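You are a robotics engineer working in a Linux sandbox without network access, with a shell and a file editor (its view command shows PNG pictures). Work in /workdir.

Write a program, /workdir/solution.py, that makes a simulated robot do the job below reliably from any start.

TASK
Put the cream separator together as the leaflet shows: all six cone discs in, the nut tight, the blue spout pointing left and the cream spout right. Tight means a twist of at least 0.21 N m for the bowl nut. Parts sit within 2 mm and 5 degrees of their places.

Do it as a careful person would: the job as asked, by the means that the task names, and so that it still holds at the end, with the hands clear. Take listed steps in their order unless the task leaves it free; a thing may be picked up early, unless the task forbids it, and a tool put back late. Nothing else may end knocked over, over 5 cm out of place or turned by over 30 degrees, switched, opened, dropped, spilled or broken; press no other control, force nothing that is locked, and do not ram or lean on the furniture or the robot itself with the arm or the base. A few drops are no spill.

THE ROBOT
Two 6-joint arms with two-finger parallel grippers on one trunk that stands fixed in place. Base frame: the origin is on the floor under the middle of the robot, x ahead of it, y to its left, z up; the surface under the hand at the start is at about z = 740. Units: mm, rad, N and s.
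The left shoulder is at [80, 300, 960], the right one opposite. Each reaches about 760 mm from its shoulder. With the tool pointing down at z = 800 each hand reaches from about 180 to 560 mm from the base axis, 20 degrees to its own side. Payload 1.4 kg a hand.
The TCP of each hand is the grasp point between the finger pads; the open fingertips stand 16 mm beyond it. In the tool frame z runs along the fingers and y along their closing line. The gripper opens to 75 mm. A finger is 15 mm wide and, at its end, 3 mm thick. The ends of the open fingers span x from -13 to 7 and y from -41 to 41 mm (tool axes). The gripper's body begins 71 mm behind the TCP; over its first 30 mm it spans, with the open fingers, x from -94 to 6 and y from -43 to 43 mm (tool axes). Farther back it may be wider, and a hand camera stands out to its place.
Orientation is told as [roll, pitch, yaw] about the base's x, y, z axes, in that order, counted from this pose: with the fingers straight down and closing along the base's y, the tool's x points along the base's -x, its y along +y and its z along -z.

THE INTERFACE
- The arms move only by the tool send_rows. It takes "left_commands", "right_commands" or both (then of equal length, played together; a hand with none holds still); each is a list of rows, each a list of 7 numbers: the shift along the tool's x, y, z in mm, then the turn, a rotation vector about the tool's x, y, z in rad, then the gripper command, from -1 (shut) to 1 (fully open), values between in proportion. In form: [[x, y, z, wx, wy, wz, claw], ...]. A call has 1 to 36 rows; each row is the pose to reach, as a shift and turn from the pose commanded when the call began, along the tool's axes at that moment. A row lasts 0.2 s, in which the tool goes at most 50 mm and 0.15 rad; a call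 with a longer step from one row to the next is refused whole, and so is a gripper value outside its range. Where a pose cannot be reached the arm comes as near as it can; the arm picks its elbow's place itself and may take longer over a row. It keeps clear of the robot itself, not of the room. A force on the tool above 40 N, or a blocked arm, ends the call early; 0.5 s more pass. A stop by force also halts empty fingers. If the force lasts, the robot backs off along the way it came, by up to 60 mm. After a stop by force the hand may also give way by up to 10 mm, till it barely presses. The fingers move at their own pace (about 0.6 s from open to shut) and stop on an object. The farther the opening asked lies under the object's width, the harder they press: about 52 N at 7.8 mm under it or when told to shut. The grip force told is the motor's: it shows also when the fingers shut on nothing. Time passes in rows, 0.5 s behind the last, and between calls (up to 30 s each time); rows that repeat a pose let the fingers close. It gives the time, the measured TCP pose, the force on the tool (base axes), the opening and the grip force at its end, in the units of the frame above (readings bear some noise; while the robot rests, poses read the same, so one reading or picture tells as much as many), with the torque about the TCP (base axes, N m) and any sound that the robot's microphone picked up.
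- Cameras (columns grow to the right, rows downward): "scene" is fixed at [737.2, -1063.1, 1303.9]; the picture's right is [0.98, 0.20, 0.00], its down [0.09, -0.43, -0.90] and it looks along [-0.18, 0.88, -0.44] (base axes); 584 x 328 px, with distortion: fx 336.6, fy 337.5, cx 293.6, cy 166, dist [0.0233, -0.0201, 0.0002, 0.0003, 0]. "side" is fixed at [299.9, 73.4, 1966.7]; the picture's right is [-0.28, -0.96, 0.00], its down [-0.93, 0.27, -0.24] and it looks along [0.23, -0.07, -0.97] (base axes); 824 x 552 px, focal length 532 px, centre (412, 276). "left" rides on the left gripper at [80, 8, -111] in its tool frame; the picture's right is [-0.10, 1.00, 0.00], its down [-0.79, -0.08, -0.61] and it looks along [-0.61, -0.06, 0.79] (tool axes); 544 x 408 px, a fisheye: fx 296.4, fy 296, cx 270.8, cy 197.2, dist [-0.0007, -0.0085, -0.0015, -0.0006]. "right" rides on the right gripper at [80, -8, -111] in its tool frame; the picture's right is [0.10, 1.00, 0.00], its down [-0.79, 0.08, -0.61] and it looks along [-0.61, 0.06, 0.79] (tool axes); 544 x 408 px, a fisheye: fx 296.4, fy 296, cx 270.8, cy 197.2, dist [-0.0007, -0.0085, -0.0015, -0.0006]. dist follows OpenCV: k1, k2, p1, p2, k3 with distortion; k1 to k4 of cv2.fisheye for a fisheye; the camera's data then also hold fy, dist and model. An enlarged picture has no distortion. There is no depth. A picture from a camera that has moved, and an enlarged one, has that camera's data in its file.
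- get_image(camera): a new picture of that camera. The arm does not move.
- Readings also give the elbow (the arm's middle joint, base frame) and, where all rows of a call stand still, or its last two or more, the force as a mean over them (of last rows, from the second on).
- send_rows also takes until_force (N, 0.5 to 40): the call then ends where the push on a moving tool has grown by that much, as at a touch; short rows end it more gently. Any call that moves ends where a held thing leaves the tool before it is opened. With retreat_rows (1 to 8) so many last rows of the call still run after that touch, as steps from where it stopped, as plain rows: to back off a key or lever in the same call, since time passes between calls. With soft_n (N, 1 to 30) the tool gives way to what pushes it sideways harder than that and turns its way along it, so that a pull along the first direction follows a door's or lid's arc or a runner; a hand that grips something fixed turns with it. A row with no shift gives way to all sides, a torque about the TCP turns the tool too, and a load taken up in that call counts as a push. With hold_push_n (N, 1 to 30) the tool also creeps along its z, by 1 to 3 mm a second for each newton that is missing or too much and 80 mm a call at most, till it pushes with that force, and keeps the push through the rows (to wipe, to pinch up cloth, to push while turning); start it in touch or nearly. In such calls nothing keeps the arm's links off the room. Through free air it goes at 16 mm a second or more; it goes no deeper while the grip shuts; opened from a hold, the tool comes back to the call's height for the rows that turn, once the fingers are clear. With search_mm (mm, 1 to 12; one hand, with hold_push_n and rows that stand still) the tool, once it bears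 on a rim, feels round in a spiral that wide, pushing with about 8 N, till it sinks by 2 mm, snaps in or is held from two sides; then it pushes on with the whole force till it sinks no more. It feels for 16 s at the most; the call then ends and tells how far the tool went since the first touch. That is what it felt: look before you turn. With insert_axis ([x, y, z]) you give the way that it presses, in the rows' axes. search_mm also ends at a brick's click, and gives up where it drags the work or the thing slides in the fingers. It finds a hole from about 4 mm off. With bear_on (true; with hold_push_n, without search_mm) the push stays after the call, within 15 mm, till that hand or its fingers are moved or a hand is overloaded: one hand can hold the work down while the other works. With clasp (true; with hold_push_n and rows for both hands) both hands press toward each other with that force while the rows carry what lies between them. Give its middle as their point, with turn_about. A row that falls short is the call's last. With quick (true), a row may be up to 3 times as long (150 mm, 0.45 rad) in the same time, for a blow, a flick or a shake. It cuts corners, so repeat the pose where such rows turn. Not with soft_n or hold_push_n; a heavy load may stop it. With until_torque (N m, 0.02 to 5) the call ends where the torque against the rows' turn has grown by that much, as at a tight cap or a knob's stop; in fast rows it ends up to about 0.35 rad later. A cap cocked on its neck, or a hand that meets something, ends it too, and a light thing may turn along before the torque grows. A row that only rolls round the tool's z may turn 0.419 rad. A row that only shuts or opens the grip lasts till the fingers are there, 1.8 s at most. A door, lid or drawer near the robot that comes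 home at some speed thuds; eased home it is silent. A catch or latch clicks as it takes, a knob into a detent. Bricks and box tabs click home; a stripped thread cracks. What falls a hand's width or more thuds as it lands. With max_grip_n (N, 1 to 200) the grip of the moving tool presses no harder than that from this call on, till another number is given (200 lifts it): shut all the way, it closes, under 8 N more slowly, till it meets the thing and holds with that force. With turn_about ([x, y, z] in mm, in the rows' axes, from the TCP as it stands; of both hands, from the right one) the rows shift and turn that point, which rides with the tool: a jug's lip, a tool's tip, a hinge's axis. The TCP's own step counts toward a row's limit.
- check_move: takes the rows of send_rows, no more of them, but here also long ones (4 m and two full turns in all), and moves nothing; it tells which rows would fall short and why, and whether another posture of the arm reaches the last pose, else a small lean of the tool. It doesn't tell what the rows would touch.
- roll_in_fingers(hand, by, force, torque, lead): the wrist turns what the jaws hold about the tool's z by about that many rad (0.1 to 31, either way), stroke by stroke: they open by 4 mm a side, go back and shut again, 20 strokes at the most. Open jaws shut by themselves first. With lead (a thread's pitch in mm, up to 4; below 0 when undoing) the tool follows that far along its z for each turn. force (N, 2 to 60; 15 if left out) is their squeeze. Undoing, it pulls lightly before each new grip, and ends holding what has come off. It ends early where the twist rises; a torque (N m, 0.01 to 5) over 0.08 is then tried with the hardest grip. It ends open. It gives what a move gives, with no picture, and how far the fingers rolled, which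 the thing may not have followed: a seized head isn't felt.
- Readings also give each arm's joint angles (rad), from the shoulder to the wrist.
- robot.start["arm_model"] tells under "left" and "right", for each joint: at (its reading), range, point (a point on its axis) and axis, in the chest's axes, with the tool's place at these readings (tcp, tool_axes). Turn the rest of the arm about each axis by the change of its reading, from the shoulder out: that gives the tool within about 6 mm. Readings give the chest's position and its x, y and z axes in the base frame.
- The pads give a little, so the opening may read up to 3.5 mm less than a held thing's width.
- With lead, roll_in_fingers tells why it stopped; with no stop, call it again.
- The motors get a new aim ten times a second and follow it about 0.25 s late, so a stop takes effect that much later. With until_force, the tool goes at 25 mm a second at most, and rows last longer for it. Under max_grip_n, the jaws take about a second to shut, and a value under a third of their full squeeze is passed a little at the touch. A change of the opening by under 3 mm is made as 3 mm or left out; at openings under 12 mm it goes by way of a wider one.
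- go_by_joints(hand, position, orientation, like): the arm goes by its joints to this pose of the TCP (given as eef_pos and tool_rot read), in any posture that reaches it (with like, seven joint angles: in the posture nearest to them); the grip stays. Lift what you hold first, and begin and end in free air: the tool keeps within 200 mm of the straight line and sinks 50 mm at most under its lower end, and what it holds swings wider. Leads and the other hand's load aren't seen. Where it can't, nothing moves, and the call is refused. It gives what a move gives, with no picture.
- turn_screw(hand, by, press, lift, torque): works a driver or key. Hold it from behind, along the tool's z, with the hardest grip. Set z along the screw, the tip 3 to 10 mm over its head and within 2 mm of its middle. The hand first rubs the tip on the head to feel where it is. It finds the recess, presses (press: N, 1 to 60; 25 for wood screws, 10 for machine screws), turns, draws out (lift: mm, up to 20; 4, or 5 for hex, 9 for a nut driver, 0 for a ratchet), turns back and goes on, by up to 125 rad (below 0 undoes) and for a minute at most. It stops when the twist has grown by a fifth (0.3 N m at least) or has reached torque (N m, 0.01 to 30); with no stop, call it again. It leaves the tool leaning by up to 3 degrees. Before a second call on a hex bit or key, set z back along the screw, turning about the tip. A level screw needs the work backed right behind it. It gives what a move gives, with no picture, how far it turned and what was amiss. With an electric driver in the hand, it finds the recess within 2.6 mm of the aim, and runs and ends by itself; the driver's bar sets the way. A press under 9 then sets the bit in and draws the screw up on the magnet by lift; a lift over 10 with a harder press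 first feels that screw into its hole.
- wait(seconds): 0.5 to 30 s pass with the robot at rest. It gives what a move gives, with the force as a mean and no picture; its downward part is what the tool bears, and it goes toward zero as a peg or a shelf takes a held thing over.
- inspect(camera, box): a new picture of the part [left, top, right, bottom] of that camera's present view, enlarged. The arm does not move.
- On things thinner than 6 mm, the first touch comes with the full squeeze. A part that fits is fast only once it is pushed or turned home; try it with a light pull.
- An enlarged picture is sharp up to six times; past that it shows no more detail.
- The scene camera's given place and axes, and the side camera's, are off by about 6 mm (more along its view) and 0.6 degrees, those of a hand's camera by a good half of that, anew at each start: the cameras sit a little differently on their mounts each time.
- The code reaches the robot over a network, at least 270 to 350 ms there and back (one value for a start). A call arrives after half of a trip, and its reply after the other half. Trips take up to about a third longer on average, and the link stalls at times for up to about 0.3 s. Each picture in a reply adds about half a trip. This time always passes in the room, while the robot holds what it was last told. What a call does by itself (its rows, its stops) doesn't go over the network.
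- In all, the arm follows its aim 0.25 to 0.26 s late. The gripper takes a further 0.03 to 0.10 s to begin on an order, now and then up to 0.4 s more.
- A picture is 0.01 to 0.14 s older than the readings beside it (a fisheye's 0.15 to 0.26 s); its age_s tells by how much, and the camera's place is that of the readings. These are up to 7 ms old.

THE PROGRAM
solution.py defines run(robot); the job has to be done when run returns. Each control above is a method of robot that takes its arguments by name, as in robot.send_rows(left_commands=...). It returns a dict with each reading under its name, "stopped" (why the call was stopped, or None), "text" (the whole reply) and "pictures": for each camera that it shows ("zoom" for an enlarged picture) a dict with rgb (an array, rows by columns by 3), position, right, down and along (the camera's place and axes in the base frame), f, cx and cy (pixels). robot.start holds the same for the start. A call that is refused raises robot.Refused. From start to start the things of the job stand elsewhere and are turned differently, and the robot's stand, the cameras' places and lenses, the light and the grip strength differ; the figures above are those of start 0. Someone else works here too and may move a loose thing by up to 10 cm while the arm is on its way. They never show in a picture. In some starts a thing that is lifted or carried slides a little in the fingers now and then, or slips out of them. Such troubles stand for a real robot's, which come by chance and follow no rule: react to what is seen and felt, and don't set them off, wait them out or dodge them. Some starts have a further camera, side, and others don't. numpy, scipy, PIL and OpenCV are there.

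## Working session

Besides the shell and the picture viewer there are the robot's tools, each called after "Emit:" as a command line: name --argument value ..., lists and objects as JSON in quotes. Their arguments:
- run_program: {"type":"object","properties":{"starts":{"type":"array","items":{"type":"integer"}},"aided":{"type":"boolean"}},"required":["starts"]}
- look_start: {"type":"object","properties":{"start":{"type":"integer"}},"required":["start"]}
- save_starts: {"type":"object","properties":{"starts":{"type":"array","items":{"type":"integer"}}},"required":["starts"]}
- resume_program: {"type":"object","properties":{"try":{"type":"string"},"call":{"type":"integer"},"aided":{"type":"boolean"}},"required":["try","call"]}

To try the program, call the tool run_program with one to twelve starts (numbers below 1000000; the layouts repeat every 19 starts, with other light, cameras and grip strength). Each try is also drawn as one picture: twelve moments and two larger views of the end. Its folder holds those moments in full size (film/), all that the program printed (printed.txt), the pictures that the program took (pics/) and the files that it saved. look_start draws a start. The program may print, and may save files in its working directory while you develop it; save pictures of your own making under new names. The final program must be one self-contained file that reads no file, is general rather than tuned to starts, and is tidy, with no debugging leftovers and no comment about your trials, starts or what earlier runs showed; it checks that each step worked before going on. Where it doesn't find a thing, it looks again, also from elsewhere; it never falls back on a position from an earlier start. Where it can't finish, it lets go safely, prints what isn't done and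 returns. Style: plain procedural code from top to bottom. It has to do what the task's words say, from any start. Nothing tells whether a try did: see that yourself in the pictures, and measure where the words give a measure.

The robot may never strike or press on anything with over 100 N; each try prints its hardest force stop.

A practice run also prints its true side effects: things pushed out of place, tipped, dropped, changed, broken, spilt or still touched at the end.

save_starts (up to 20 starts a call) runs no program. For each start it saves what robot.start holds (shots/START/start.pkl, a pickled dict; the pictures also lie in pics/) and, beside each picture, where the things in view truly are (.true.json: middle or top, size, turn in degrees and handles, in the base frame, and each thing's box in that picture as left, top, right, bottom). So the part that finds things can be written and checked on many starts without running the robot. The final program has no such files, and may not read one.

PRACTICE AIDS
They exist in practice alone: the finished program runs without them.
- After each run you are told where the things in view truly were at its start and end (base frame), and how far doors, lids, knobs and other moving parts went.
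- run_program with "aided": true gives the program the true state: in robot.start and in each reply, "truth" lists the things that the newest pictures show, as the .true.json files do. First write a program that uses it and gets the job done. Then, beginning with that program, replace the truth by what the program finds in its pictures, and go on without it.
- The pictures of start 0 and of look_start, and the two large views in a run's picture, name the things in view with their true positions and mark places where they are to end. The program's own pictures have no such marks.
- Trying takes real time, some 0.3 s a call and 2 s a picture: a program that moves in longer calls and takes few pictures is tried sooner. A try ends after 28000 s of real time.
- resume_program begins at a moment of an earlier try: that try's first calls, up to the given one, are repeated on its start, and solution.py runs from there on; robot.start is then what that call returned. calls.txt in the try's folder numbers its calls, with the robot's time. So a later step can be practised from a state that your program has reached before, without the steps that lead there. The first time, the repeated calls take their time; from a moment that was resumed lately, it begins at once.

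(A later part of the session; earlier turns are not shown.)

```bash
cd /workdir; ls; ls src dev tmp | head -100; wc -l src/*.py dev/*.py; cat src/01_geometry.py src/02_shapes.py
```

```text
dev
pics
runs
shots
solution.py
src
start0
tmp
dev:
armfit.py
armreg.py
armreg2.py
base.py
bias.py
calib.py
col.py
core.py
dbg.py
det1.py
det2.py
det3.py
fing.py
fr.py
kin.py
lag.py
lag2.py
lay.py
match.py
meas1.py
meas2.py
meas3.py
mk.sh
mv.py
off1.py
off2.py
off3.py
over.txt
s1.py
s2.py
sagfit.py
shape.py
show.py
sub.py
t1.py
t2.py
t3.py
top.py
tube.py
x0.py
x1.py
x2.py
x3.py
x4.py
x5.py
x6.py
x7.py
x8.py
x9.py

src:
01_geometry.py
02_shapes.py
03_pictures.py
04_arm.py
05_belief.py
06_seeing.py
07_finding.py
08_moving.py

tmp:
a.png
arm0.pkl
arm4.pkl
arm9.pkl
b.png
c.png
cols0.pkl
cols1.pkl
d.png
d0.txt
d1.txt
fing.pkl
home0.npy
home1.npy
m_left.png
m_right.png
m_scene.png
m_side.png
o.pkl
o0.txt
o1.txt
    86 src/01_geometry.py
   128 src/02_shapes.py
   148 src/03_pictures.py
    39 src/04_arm.py
   139 src/05_belief.py
   135 src/06_seeing.py
   174 src/07_finding.py
    96 src/08_moving.py
    64 dev/armfit.py
    36 dev/armreg.py
    49 dev/armreg2.py
    56 dev/base.py
    12 dev/bias.py
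    13 dev/calib.py
    11 dev/col.py
     4 dev/core.py
    87 dev/dbg.py
     9 dev/det1.py
    32 dev/det2.py
    20 dev/det3.py
    47 dev/fing.py
    23 dev/fr.py
    33 dev/kin.py
    14 dev/lag.py
    18 dev/lag2.py
    21 dev/lay.py
    89 dev/match.py
    31 dev/meas1.py
    16 dev/meas2.py
    26 dev/meas3.py
    21 dev/mv.py
    28 dev/off1.py
    14 dev/off2.py
    10 dev/off3.py
    11 dev/s1.py
     8 dev/s2.py
    12 dev/sagfit.py
    98 dev/shape.py
     8 dev/show.py
     7 dev/sub.py
    29 dev/t1.py
    29 dev/t2.py
    32 dev/t3.py
    13 dev/top.py
    43 dev/tube.py
    52 dev/x0.py
     8 dev/x1.py
    21 dev/x2.py
    22 dev/x3.py
    14 dev/x4.py
    20 dev/x5.py
    22 dev/x6.py
    19 dev/x7.py
    33 dev/x8.py
    16 dev/x9.py
  2246 total
"""Puts the cream separator together. Units: mm, rad, N. Poses are 4 x 4 matrices."""
from types import SimpleNamespace

import cv2
import numpy as np
from scipy.spatial.transform import Rotation

TABLE = 740.0
SIDE = {'left': 1.0, 'right': -1.0}
DOWN = np.diag([-1.0, 1.0, -1.0])
DEG = np.pi / 180


# ---------------------------------------------------------------- poses

def pose(place=(0, 0, 0), axes=np.eye(3)):
    T = np.zeros(np.broadcast_shapes(np.shape(place)[:-1], axes.shape[:-2]) + (4, 4))
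    T[..., :3, :3], T[..., :3, 3], T[..., 3, 3] = axes, place, 1
    return T


def turn(vector):
    return cv2.Rodrigues(np.array(vector, float))[0]


def turn_vector(axes):
    return Rotation.from_matrix(axes).as_rotvec()


def spin(axis, angle):
    c, s = np.cos(angle), np.sin(angle)
    i, j = (axis + 1) % 3, (axis + 2) % 3
    R = np.zeros(np.shape(angle) + (3, 3))
    R[..., axis, axis], R[..., i, i], R[..., i, j], R[..., j, i], R[..., j, j] = 1, c, -s, s, c
    return R


def inverse(T):
    return pose(-T[:3, 3] @ T[:3, :3], T[:3, :3].T)


def carry_points(T, points):
    if T.ndim > 2:
        return points @ np.swapaxes(T[..., :3, :3], -1, -2) + T[..., None, :3, 3]
    return np.asarray(points, float) @ T[:3, :3].T + T[:3, 3]


def shifted(T, shift):
    return pose(T[..., :3, 3] + shift, T[..., :3, :3])


def raised(T, height):
    return shifted(T, [0, 0, height])


def nudged(T, change):
    """T shifted by change[:3] and turned about its own origin by change[3:], in the outer frame's axes."""
    return pose(T[..., :3, 3] + change[:3], turn(change[3:]) @ T[..., :3, :3])


def difference(T, origin):
    return np.r_[T[:3, 3] - origin[:3, 3], turn_vector(T[:3, :3] @ origin[:3, :3].T)]


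def wrap(angle):
    return (angle + np.pi) % (2 * np.pi) - np.pi


def yaw_of(T):
    return np.arctan2(T[1, 0], T[0, 0])


def lean_of(T):
    return np.arccos(np.clip(T[2, 2], -1, 1))


def circle(radius, height, count):
    angle = np.arange(count) * 2 * np.pi / count
    return np.c_[radius * np.cos(angle), radius * np.sin(angle), np.full(count, height)]


def tool_axes(tilt, heading):
    """Fingers tilted from straight down toward the heading, closing along a level line."""
    return spin(2, heading) @ spin(1, -tilt) @ DOWN


# ---------------------------------------------------------------- shapes of the parts
# Every part is a turned shape: (radius, height, edge weight) round its section, anticlockwise.

SECTION = {
    'base': [(0, 0, 0), (72, 0, .6), (72, 8, .6), (50, 16, 0), (43, 35, 0), (42, 94, 0), (61.5, 94, 1), (61.5, 106, 1),
             (58.5, 106, .7), (58.5, 100, 0), (37, 100, 0), (37, 108, 1), (31, 108, .5), (31, 110.5, .7), (16, 128, .7),
             (8.85, 128, .5), (8.85, 186, .5), (7.35, 189, 1), (0, 189, 0)],
    'ring': [(31.6, 0, 1), (36, 0, 1), (36, 4, 1), (31.6, 4, 1)],
    'disc': [(28, 0, 0), (30, 0, 1), (30, 1.45, 1), (16, 18.1, 1), (9.5, 18.1, 1), (9.5, 16.5, 0), (15, 16.5, 0)],
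    'necked disc': [(28, 0, 0), (30, 0, 1), (30, 1.45, 1), (16, 18.1, 1), (12.5, 18.1, .5), (12.5, 36.2, 1),
                    (9.5, 36.2, 1), (9.5, 16.5, 0), (15, 16.5, 0)],
    'hood': [(32, 0, 0), (35, 0, 1), (35, 30, 1), (16.5, 52, 1), (16.5, 67, 1), (9.45, 67, 1), (9.45, 50, 0),
             (32, 28, 0)],
    'nut': [(9.3, 0, 0), (15.1, 0, 1), (15.1, 12, 1), (9.3, 12, 1)],
    'milk spout': [(48, 0, 0), (57, 0, .5), (57, 6, 0), (61.5, 6, 1), (61.5, 42, 1), (58.45, 42, 1), (58.45, 9, 0),
                   (50.3, 8.6, .3), (33, 60, 1), (30.85, 60, 1)],
    'cream spout': [(49, 0, 0), (57, 0, .5), (57, 6, 0), (61.5, 6, 1), (61.5, 42, 1), (58.45, 42, 1), (58.45, 9.5, 0),
                    (51, 9.5, .3), (21, 42, 1), (18.76, 42, 1)],
    'chamber': [(0, 0, 0), (56.6, 0, .5), (56.6, 6, 0), (61.5, 6, 1), (61.5, 9, 1), (36, 26, 1), (36, 56, 1),
                (33, 56, 1), (33, 26, .5), (0, 26, 0)],
    'float': [(0, 0, 0), (29, 0, 1), (29, 8, 1), (6, 10.7, .5), (6, 25, 1), (0, 25, 0)],
    'can': [(0, 0, 0), (31, 0, .3), (31, 15, 0), (84.5, 42, 1), (88, 86, 1), (84.5, 86, 1), (79.4, 42.5, .3),
            (25, 17, 0), (0, 17, 0)],
    'tube': [(0, 0, 0), (7, 0, .01), (7, 68, .01), (5.6, 71.9, .01), (2.2, 74.4, .01), (0, 74.4, 0)],
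    'peg': [(0, 0, 0), (12, 0, 0), (12, 33, 0), (0, 33, 0)],
    'bar': [(0, -36, 0), (4.5, -36, 0), (4.5, 36, 0), (0, 36, 0)],
    'crank': [(0, 0, 0), (22, 0, 0), (22, 130, 0), (0, 130, 0)],
}
SECTION = {kind: np.array(rows, float) for kind, rows in SECTION.items()}
TUBE = pose((61.5, 0, 22), spin(1, np.pi / 2 + 0.134))
RADIUS = {kind: rows[:, 0].max() for kind, rows in SECTION.items()}
HEIGHT = {kind: rows[:, 1].max() for kind, rows in SECTION.items()}
DISCS = [f'disc {n}' for n in range(1, 7)]
ORDER = ['ring', *DISCS, 'necked disc', 'hood', 'nut', 'milk spout', 'cream spout', 'chamber', 'float', 'can']

# A finger's outline as the hand's camera sees it, in tool axes, y counted outward from its pad.
FINGER_INNER = np.array([(6.7, 0, 14.6), (-4.6, 0, 14.9), (-19.5, 0, -2.8), (-32.2, 0, -24)])
FINGER_OUTER = np.array([(6.4, 2.7, 15), (6.4, 7.55, -11.9), (6.6, 16, -32.6), (6.5, 23, -48.9), (10.1, 22.7, -58.9)])


def kind_of(name):
    return 'disc' if name in DISCS else name


def solids(kind, T):
    """The turned shapes that make up a part, each with its pose."""
    return [(kind, T), ('tube', T @ TUBE)] if kind.endswith('spout') else [(kind, T)]


def hidden(points, eye, section):
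    """Which points a turned shape hides from the eye (all in the shape's frame)."""
    sight = eye - points
    r0, z0 = section[:, 0:1], section[:, 1:2]
    r1, z1 = np.roll(r0, -1), np.roll(z0, -1)
    z1 = np.where(np.abs(z1 - z0) < 0.02, z0 + 0.02, z1)
    slope = (r1 - r0) / (z1 - z0)
    u, v = r0 + slope * (points[:, 2] - z0), slope * sight[:, 2]
    a = (sight[:, :2] ** 2).sum(1) - v * v
    b = (points[:, :2] * sight[:, :2]).sum(1) - u * v
    c = (points[:, :2] ** 2).sum(1) - u * u
    covered = np.zeros(len(points), bool)
    with np.errstate(all='ignore'):
        root = np.sqrt(b * b - a * c)
        for s in ((-b - root) / a, (-b + root) / a):
            z = points[:, 2] + s * sight[:, 2]
            covered |= ((s > 0) & (s < 1) & ((z - z0) * (z - z1) < 0)).any(0)
    return covered


def turned_edges(kind, eye, step):
    """The edges of a turned shape that show from the eye: points, directions and weights in its frame."""
    section = SECTION[kind]
    corner, weight = section[:, :2], section[:, 2]
    run = np.roll(corner, -1, 0) - corner
    length = np.linalg.norm(run, axis=1)
    normal = np.c_[run[:, 1], -run[:, 0]] / length[:, None]
    rows = []
    for i in np.flatnonzero(weight):
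        count = max(12, int(2 * np.pi * corner[i, 0] / step))
        angle = np.arange(count) * 2 * np.pi / count
        toward = np.c_[eye[0] * np.cos(angle) + eye[1] * np.sin(angle), np.full(count, eye[2])] - corner[i]
        crease = (toward @ normal[i] > 0) & (toward @ normal[i - 1] > 0)
        strength = weight[i] * np.where(crease, 0.05 if kind == 'ring' else 0.6, 1)
        rows.append(np.c_[angle, strength, np.tile(np.r_[corner[i], normal[i] + normal[i - 1], 0, 0, 1], (count, 1))])
        if normal[i, 0] < 0.2 or length[i] < 2 or not weight[(i + 1) % len(weight)]:
            continue
        graze = (normal[i] @ corner[i] - normal[i, 1] * eye[2]) / (normal[i, 0] * np.hypot(*eye[:2]) + 1e-9)
        if abs(graze) < 0.98:
            count = max(1, int(length[i] / step))
            along = corner[i] + (np.arange(count)[:, None] + 0.5) / count * run[i]
            for sign in (-1, 1):
                angle = np.arctan2(eye[1], eye[0]) + sign * np.arccos(graze)
                rows.append(np.c_[np.tile([angle, 1], (count, 1)), along,
                                  np.tile(np.r_[normal[i], run[i] / length[i], 0], (count, 1))])
    angle, strength, r, z, out_r, out_z, run_r, run_z, around = np.vstack(rows).T
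    c, s = np.cos(angle), np.sin(angle)
    points = np.c_[r * c, r * s, z]
    shown = ~hidden(points + 0.1 * np.c_[out_r * c, out_r * s, out_z], eye, section)
    return points[shown], np.c_[run_r * c - around * s, run_r * s + around * c, run_z][shown], strength[shown]


def part_edges(kind, T, eye, step, blockers=()):
    """The edges of a part that show from the eye, past its own solids and the blockers, in the part's frame."""
    found = []
    for shape, local in solids(kind, np.eye(4)):
        points, directions, weights = turned_edges(shape, carry_points(inverse(T @ local), eye), step)
        world = carry_points(T @ local, points)
        shown = np.ones(len(points), bool)
        for other, place in [s for s in solids(kind, T) if s[0] != shape] + list(blockers):
            back = inverse(place)
            shown &= ~hidden(carry_points(back, world + 0.002 * (eye - world)), carry_points(back, eye), SECTION[other])
        found.append((carry_points(local, points[shown]), directions[shown] @ local[:3, :3].T, weights[shown]))
    return [np.concatenate(column) for column in zip(*found)]


def finger_edges(opening):
    points, directions = [], []
    tip = FINGER_OUTER[0] * [1, 0, 1] + [[0, 0.5, 0], [0, 2, 0]]
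    for line, counts in ((FINGER_INNER, (3, 10, 5)), (FINGER_OUTER, (10, 6, 3, 3)), (tip, (4,))):
        for a, b, count in zip(line, line[1:], counts):
            along = a + (np.arange(count)[:, None] + 0.5) / count * (b - a) + [0, opening / 2, 0]
            for sign in (1, -1):
                points.append(along * [1, sign, 1])
                directions.append(np.tile((b - a) / np.linalg.norm(b - a) * [1, sign, 1], (count, 1)))
    points = np.vstack(points)
    return points, np.vstack(directions), np.ones(len(points))
```

```bash
cd /workdir; cat src/03_pictures.py src/04_arm.py src/05_belief.py
```

```text
# ---------------------------------------------------------------- pictures and edges

BINS = 12


def project(picture, points):
    """Pixels of points given in the camera's frame."""
    x, y, z = np.moveaxis(points, -1, 0)
    if picture.get('model') == 'fisheye':
        r = np.hypot(x, y) + 1e-9
        angle = np.arctan2(r, z)
        scale = angle * np.polyval([*picture['dist'][::-1], 1], angle ** 2) / r
    else:
        scale = 1 / np.maximum(z, 1)
        if picture.get('dist') is not None:
            scale = scale * np.polyval([*picture['dist'][1::-1], 1], np.minimum((x * x + y * y) * scale ** 2, 2))
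    return np.stack([picture['f'] * x * scale + picture['cx'],
                     picture.get('fy', picture['f']) * y * scale + picture['cy']], -1)


def camera_pose(picture):
    u, _, vt = np.linalg.svd(np.array([picture['right'], picture['down'], picture['along']], float).T)
    return pose(picture['position'], u @ vt)


def sample(image, pixels):
    pixels = pixels.astype(np.float32)
    return cv2.remap(image, pixels[..., 0], pixels[..., 1], cv2.INTER_LINEAR, borderMode=cv2.BORDER_REPLICATE)


def find_edges(picture):
    """Adds a softened picture and maps of its thin edges, one for each direction."""
    soft = cv2.GaussianBlur(np.sqrt(picture['rgb'].astype(np.float32) + 4), (0, 0), 0.9)
    gx, gy = cv2.Sobel(soft, -1, 1, 0) / 8, cv2.Sobel(soft, -1, 0, 1) / 8
    xx, xy, yy = [cv2.GaussianBlur(a.sum(2), (0, 0), 0.8) for a in (gx * gx, gx * gy, gy * gy)]
    size, angle = np.sqrt(np.hypot(xx - yy, 2 * xy)), 0.5 * np.arctan2(2 * xy, xx - yy)
    noise = float(np.percentile(np.sqrt(xx + yy), 35))
    grid = np.stack(np.meshgrid(np.arange(size.shape[1]), np.arange(size.shape[0])), -1).astype(np.float32)
    across = np.stack([np.cos(angle), np.sin(angle)], -1)
    near = {k: sample(size, grid + k * across) for k in (-3, -1, 1, 3)}
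    sharp = size - 0.7 * np.minimum(near[3], near[-3])
    edge = (size >= np.maximum(near[1], near[-1])) * sharp ** 2 / (sharp ** 2 + (2 * noise + 0.03) ** 2)
    edge = edge / np.abs(across).max(2) * picture['free']
    off = [np.abs((angle * BINS / np.pi - k + BINS / 2) % BINS - BINS / 2) for k in range(BINS)]
    picture.update(soft=soft, noise=noise, levels={},
                   thin=[(edge * np.clip(1.5 - d, 0, 1)).astype(np.float32) for d in off])


def edge_level(picture, blur):
    """The edge maps spread by `blur` pixels, less their local mean so that clutter scores nothing."""
    if blur not in picture['levels']:
        shrink, maps = max(1, blur // 2), []
        for edge in picture['thin']:
            edge = edge[:edge.shape[0] // shrink * shrink, :edge.shape[1] // shrink * shrink]
            edge = cv2.resize(edge, None, fx=1 / shrink, fy=1 / shrink, interpolation=cv2.INTER_AREA)
            edge = np.minimum(cv2.GaussianBlur(edge, (0, 0), blur / shrink) * blur * 2.5, 1)
            window = (8 * blur // shrink) | 1
            maps.append(np.pad(edge - 0.7 * cv2.blur(edge, (window, window)), 1))
        picture['levels'][blur] = shrink, np.array(maps)
    return picture['levels'][blur]


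def edge_score(picture, blur, pixels, normals, weights):
    """How well outlines (one to each row of pixels) lie on the picture's edges, from 0 to about 0.7."""
    shrink, maps = edge_level(picture, blur)
    _, rows, columns = maps.shape
    direction = np.round(np.arctan2(normals[:, 1], normals[:, 0]) * BINS / np.pi).astype(np.int32) % BINS
    x = np.clip((pixels[..., 0] + 0.5) / shrink + 1, 0, columns - 1).astype(np.int32)
    y = np.clip((pixels[..., 1] + 0.5) / shrink + 1, 0, rows - 1).astype(np.int32)
    return maps.ravel()[(direction * rows + y) * columns + x] @ (weights / weights.sum()).astype(np.float32)


def drawn(picture, T, edges):
    """Edges of a body whose pose in the camera is T: pixels, normals, weights, and how the pixels move with T."""
    points = carry_points(T, edges[0])
    pixels = project(picture, points)
    rows, columns = picture['free'].shape
    at = np.clip(np.round(pixels).astype(int), 0, [columns - 1, rows - 1])
    keep = picture['free'][at[:, 1], at[:, 0]] & (points[:, 2] > 5)
    points, pixels = points[keep], pixels[keep]
    slope = np.stack([project(picture, points + 0.05 * e) - pixels for e in np.eye(3)], -1) / 0.05
    along = np.einsum('nij,nj->ni', slope, edges[1][keep] @ T[:3, :3].T)
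    normals = np.c_[along[:, 1], -along[:, 0]] / (np.linalg.norm(along, axis=1, keepdims=True) + 1e-9)
    moves = np.concatenate([slope, np.cross((points - T[:3, 3])[:, None], slope)], -1)
    return pixels, normals, edges[2][keep], moves


def best_few(guesses, scores, count, scale, gap):
    order = np.argsort(-scores)[:600]
    guesses, scores = guesses[order], scores[order]
    alive, kept = np.ones(len(order), bool), []
    while alive.any() and len(kept) < count:
        kept.append(np.argmax(alive))
        alive &= np.linalg.norm((guesses - guesses[kept[-1]]) * scale, axis=1) > gap
    return guesses[kept], scores[kept]


def search(picture, pixels, normals, weights, moves):
    """The best few changes, in standard deviations, that lay the outline on the picture's edges; coarse to fine."""
    across = np.einsum('ni,nik->nk', normals, moves)
    values, modes = np.linalg.eigh((across * weights[:, None]).T @ across / weights.sum())
    reach = np.sqrt(np.maximum(values[-6:], 1e-9))
    modes = modes[:, -6:]
    flat = (moves @ modes).reshape(-1, len(reach)).T.astype(np.float32)
    pixels = pixels.astype(np.float32)

    def score(guesses, blur):
        placed = pixels + (guesses.astype(np.float32) @ flat).reshape(len(guesses), -1, 2)
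        return edge_score(picture, blur, placed, normals, weights) - 0.004 * (guesses ** 2).sum(1)

    blur = 1
    while blur < 32 and np.prod(np.maximum(1, 5 * reach / blur)) > 6000:
        blur *= 2
    counts = np.maximum(1, np.round(5.2 * reach / blur)).astype(int)
    guesses = np.stack(np.meshgrid(*[(np.arange(n) - (n - 1) / 2) * 5.4 / n for n in counts]), -1)
    guesses = guesses.reshape(-1, len(reach))
    guesses = guesses[(guesses ** 2).sum(1) < 12]
    scores, count, dice = score(guesses, blur), 24, np.random.default_rng(0)
    while blur:
        guesses = best_few(guesses, scores, count, reach, 1.5 * blur)[0]
        finer = max(1, blur // 2)
        scores = score(guesses, finer)
        for spread in (0.6, 0.4, 0.25):
            tries = dice.normal(size=(len(guesses), 50, len(reach))) * spread * np.minimum(blur / reach, 1.3)
            tries += guesses[:, None]
            results = score(tries.reshape(-1, len(reach)), finer).reshape(len(guesses), -1)
            better = results.max(1) > scores
            guesses[better] = tries[np.arange(len(guesses)), results.argmax(1)][better]
            scores = np.maximum(scores, results.max(1))
        blur, count = blur // 2, max(8, count * 2 // 3)
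    return best_few(guesses, scores, 3, reach, 2)[0] @ modes.T


def edge_offsets(picture, pixels, normals, half):
    """How far along each normal the nearest clear edge lies, and how clear it is."""
    steps = np.arange(-half - 1, half + 2)
    line = pixels[:, None] + steps[:, None] * normals[:, None]
    sideways = np.c_[-normals[:, 1], normals[:, 0]][:, None]
    strip = sum(sample(picture['soft'], line + k * sideways) for k in (-2, -1, 0, 1, 2)) / 5
    contrast = np.linalg.norm(strip[:, 2:] - strip[:, :-2], axis=2)
    a, b, c = contrast[:, :-2], contrast[:, 1:-1], contrast[:, 2:]
    merit = ((b >= a) & (b > c)) * b / (b + 0.3) * np.exp(-0.5 * (steps[2:-2] / (0.6 * half)) ** 2)
    at = np.arange(len(merit)), merit.argmax(1)
    a, b, c = a[at], b[at], c[at]
    offsets = steps[2:-2][at[1]] + np.clip(0.5 * (a - c) / np.minimum(a - 2 * b + c, -1e-6), -0.5, 0.5)
    return offsets, (merit[at] > 0) * b * b / (b * b + (3 * picture['noise'] + 0.08) ** 2)


# ---------------------------------------------------------------- the arms' geometry

UPPER_ARM, FOREARM, FOREARM_BEND = 264.0, np.hypot(60, 245), np.arctan2(-60, 245)
WRIST_TO_TCP = np.array([44, 0, 166.3])
CAMERA_ON_HAND = np.array([80.3, 8, -110.8])
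JOINT_LOW = np.array([-2.5, -1.53, 0.04, -1.53, -1.53, -2.05])
JOINT_HIGH = np.array([2.5, 2.05, 3.05, 1.53, 1.53, 2.05])


def shoulder(hand):
    return np.array([60, 300 * SIDE[hand], 960])


def forward(joints):
    """The tool's pose, counted from the shoulder."""
    heading, lift, elbow, pitch, yaw, roll = joints
    swing = spin(2, heading)
    wrist = spin(1, lift + elbow + pitch)
    place = [20, 0, 0] + spin(1, lift)[:, 2] * UPPER_ARM + spin(1, lift + elbow) @ [-60, 0, 245] + wrist[:, 2] * 74
    axes = swing @ wrist @ spin(0, yaw) @ spin(2, roll)
    return pose(swing @ place + axes @ WRIST_TO_TCP, axes)


def backward(T):
    """The joints for tool poses counted from the shoulder, and how far the arm could still stretch."""
    x, y, z = np.moveaxis(T[..., :3, 3] - T[..., :3, :3] @ WRIST_TO_TCP, -1, 0)
    heading = np.arctan2(y, x)
    M = spin(2, -heading) @ T[..., :3, :3]
    pitch = np.arctan2(M[..., 0, 2], M[..., 2, 2]) % (2 * np.pi)
    out, up = np.hypot(x, y) - 20 - 74 * np.sin(pitch), z - 74 * np.cos(pitch)
    span = np.hypot(out, up)
    bend = np.arccos(np.clip((span ** 2 - UPPER_ARM ** 2 - FOREARM ** 2) / (2 * UPPER_ARM * FOREARM), -1, 1))
    lift = np.arctan2(out, up) - np.arctan2(FOREARM * np.sin(bend), UPPER_ARM + FOREARM * np.cos(bend))
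    elbow = bend - FOREARM_BEND
    joints = [heading, lift, elbow, pitch - lift - elbow, -np.arcsin(np.clip(M[..., 1, 2], -1, 1)),
              np.arctan2(M[..., 1, 0], M[..., 1, 1])]
    return np.stack(joints, -1), UPPER_ARM + FOREARM - span


# ---------------------------------------------------------------- what is believed
# One Kalman filter holds all that is uncertain, six numbers to a slot: each arm's joint offsets, the seat of its
# shoulder and of its camera, its play at the last few pictures, and the pose of each part.

SLOTS, PLAY_SLOTS = 38, 8
SHOULDER_DROOP = -0.9 * DEG
world = SimpleNamespace()


def new_slot():
    world.used += 1
    return world.used - 1


def reset_slot(slot, spread, axes=np.eye(6)):
    span = slice(6 * slot, 6 * slot + 6)
    world.mean[slot] = 0
    world.cov[span] = world.cov[:, span] = 0
    world.cov[span, span] = axes @ np.diag(np.square(spread)) @ axes.T
    return slot


def spread_of(across, up, lean, yaw=0.0):
    return [across, across, up, lean * DEG, lean * DEG, yaw * DEG]


def start_belief(robot):
    world.robot, world.used, world.parts, world.arms = robot, 0, {}, {}
    world.mean, world.cov = np.zeros((SLOTS, 6)), np.zeros((6 * SLOTS, 6 * SLOTS))
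    world.slots = {name: new_slot() for name in ['base', *ORDER]}
    for hand in SIDE:
        world.arms[hand] = SimpleNamespace(
            offsets=reset_slot(new_slot(), np.array([0.7, 0.8, 0.8, 2.4, 1.6, 2.5]) * DEG),
            seat=reset_slot(new_slot(), spread_of(1.2, 1.2, 0.45)), lens=new_slot(),
            plays=[new_slot() for _ in range(PLAY_SLOTS)], moved=True, grip=1.0, sag=np.zeros(6))
    note(robot.start)
    for hand, arm in world.arms.items():
        arm.aim, arm.mount = arm.read, inverse(arm.read) @ camera_pose(robot.start['pictures'][hand])
        arm.home, arm.home_joints = arm.read[:3, 3], arm.joints
        arm.bias = arm.read[:3, :3] @ (CAMERA_ON_HAND * [1, SIDE[hand], 1] - arm.mount[:3, 3])
        arm.mount[:3, 3] = CAMERA_ON_HAND * [1, SIDE[hand], 1]
        reset_slot(arm.lens, [2, 2, 4.5, 0.3 * DEG, 0.3 * DEG, 0.3 * DEG], np.kron(np.eye(2), arm.mount[:3, :3]))
        world.mean[arm.seat] = np.r_[-arm.bias, 0, SHOULDER_DROOP, 0]


def note(reply):
    """Keeps the readings of a reply."""
    for hand, arm in world.arms.items():
        axes = Rotation.from_euler('xyz', reply[hand + '_tool_rot']).as_matrix() @ DOWN
        arm.read = pose(reply[hand + '_eef_pos'], axes)
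        arm.joints = backward(shifted(arm.read, -shoulder(hand)))[0]
        arm.opening, arm.force = reply[hand + '_grip_width'], np.array(reply[hand + '_ft_force'])
        arm.torque = np.array(reply[hand + '_ft_torque'])
    return reply


def stance():
    return {hand: (arm.joints, arm.plays[0]) for hand, arm in world.arms.items()}


def seat_pose(hand):
    """The shoulder's pose, such that the TCP read true at the start, where the arm was zeroed."""
    arm = world.arms[hand]
    seat = nudged(pose(arm.home), world.mean[arm.seat])
    return seat @ pose(-forward(arm.home_joints + world.mean[arm.offsets])[:3, 3])


def tool_pose(hand, then=None):
    """Where the tool truly is (or was, in an earlier stance)."""
    arm, (joints, play) = world.arms[hand], (then or stance())[hand]
    return nudged(seat_pose(hand) @ forward(joints + world.mean[arm.offsets]), world.mean[play])


def joints_for(hand, T):
    """What the joints read when the tool is truly at T, and how far the arm could still stretch."""
    arm = world.arms[hand]
    joints, slack = backward(inverse(seat_pose(hand)) @ nudged(T, -world.mean[arm.plays[0]]))
    return joints - world.mean[arm.offsets], slack


def lens_pose(hand):
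    arm = world.arms[hand]
    return nudged(arm.mount, world.mean[arm.lens])


def eye_pose(picture):
    return tool_pose(picture['hand'], picture['stance']) @ lens_pose(picture['hand'])


def believe(name, on, T, spread):
    """From now on the part is at T on the bench (None), in a hand or on the base."""
    axes = np.kron(np.eye(2), T[:3, :3] if on in SIDE else np.eye(3))
    world.parts[name] = SimpleNamespace(kind=kind_of(name), on=on, T=T, slot=reset_slot(world.slots[name], spread, axes))


def loosen(name, spread):
    """Allows for a part having shifted that much since it was last seen."""
    part = world.parts[name]
    axes, span = np.kron(np.eye(2), part.T[:3, :3]), slice(6 * part.slot, 6 * part.slot + 6)
    world.cov[span, span] += axes @ np.diag(np.square(spread)) @ axes.T


def local_pose(name):
    part = world.parts[name]
    return nudged(part.T, world.mean[part.slot])


def part_pose(name, then=None):
    on = world.parts[name].on
    return (np.eye(4) if on is None else tool_pose(on, then) if on in SIDE else part_pose(on, then)) @ local_pose(name)


def slots_of(name, then):
    if name is None:
        return set()
    if name in SIDE:
        return {world.arms[name].offsets, world.arms[name].seat, then[name][1]}
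    return {world.parts[name].slot} | slots_of(world.parts[name].on, then)


def linearise(predict, slots):
    """A predicted pose, its covariance with the whole state, and its own."""
    T, slope = predict(), np.zeros((6, 6 * SLOTS))
    for slot in slots:
        for k in range(6):
            world.mean[slot, k] += 1e-5
            slope[:, 6 * slot + k] = difference(predict(), T) / 1e-5
            world.mean[slot, k] -= 1e-5
    shared = world.cov @ slope.T
    return T, shared, slope @ shared


def learn(shared, prior, change, information):
    """Takes in that a predicted pose is better off by `change`, known with that information."""
    gain = np.linalg.solve(prior, shared.T).T
    world.mean += (gain @ change).reshape(-1, 6)
    world.cov -= gain @ (prior - np.linalg.inv(np.linalg.inv(prior) + information)) @ gain.T
```

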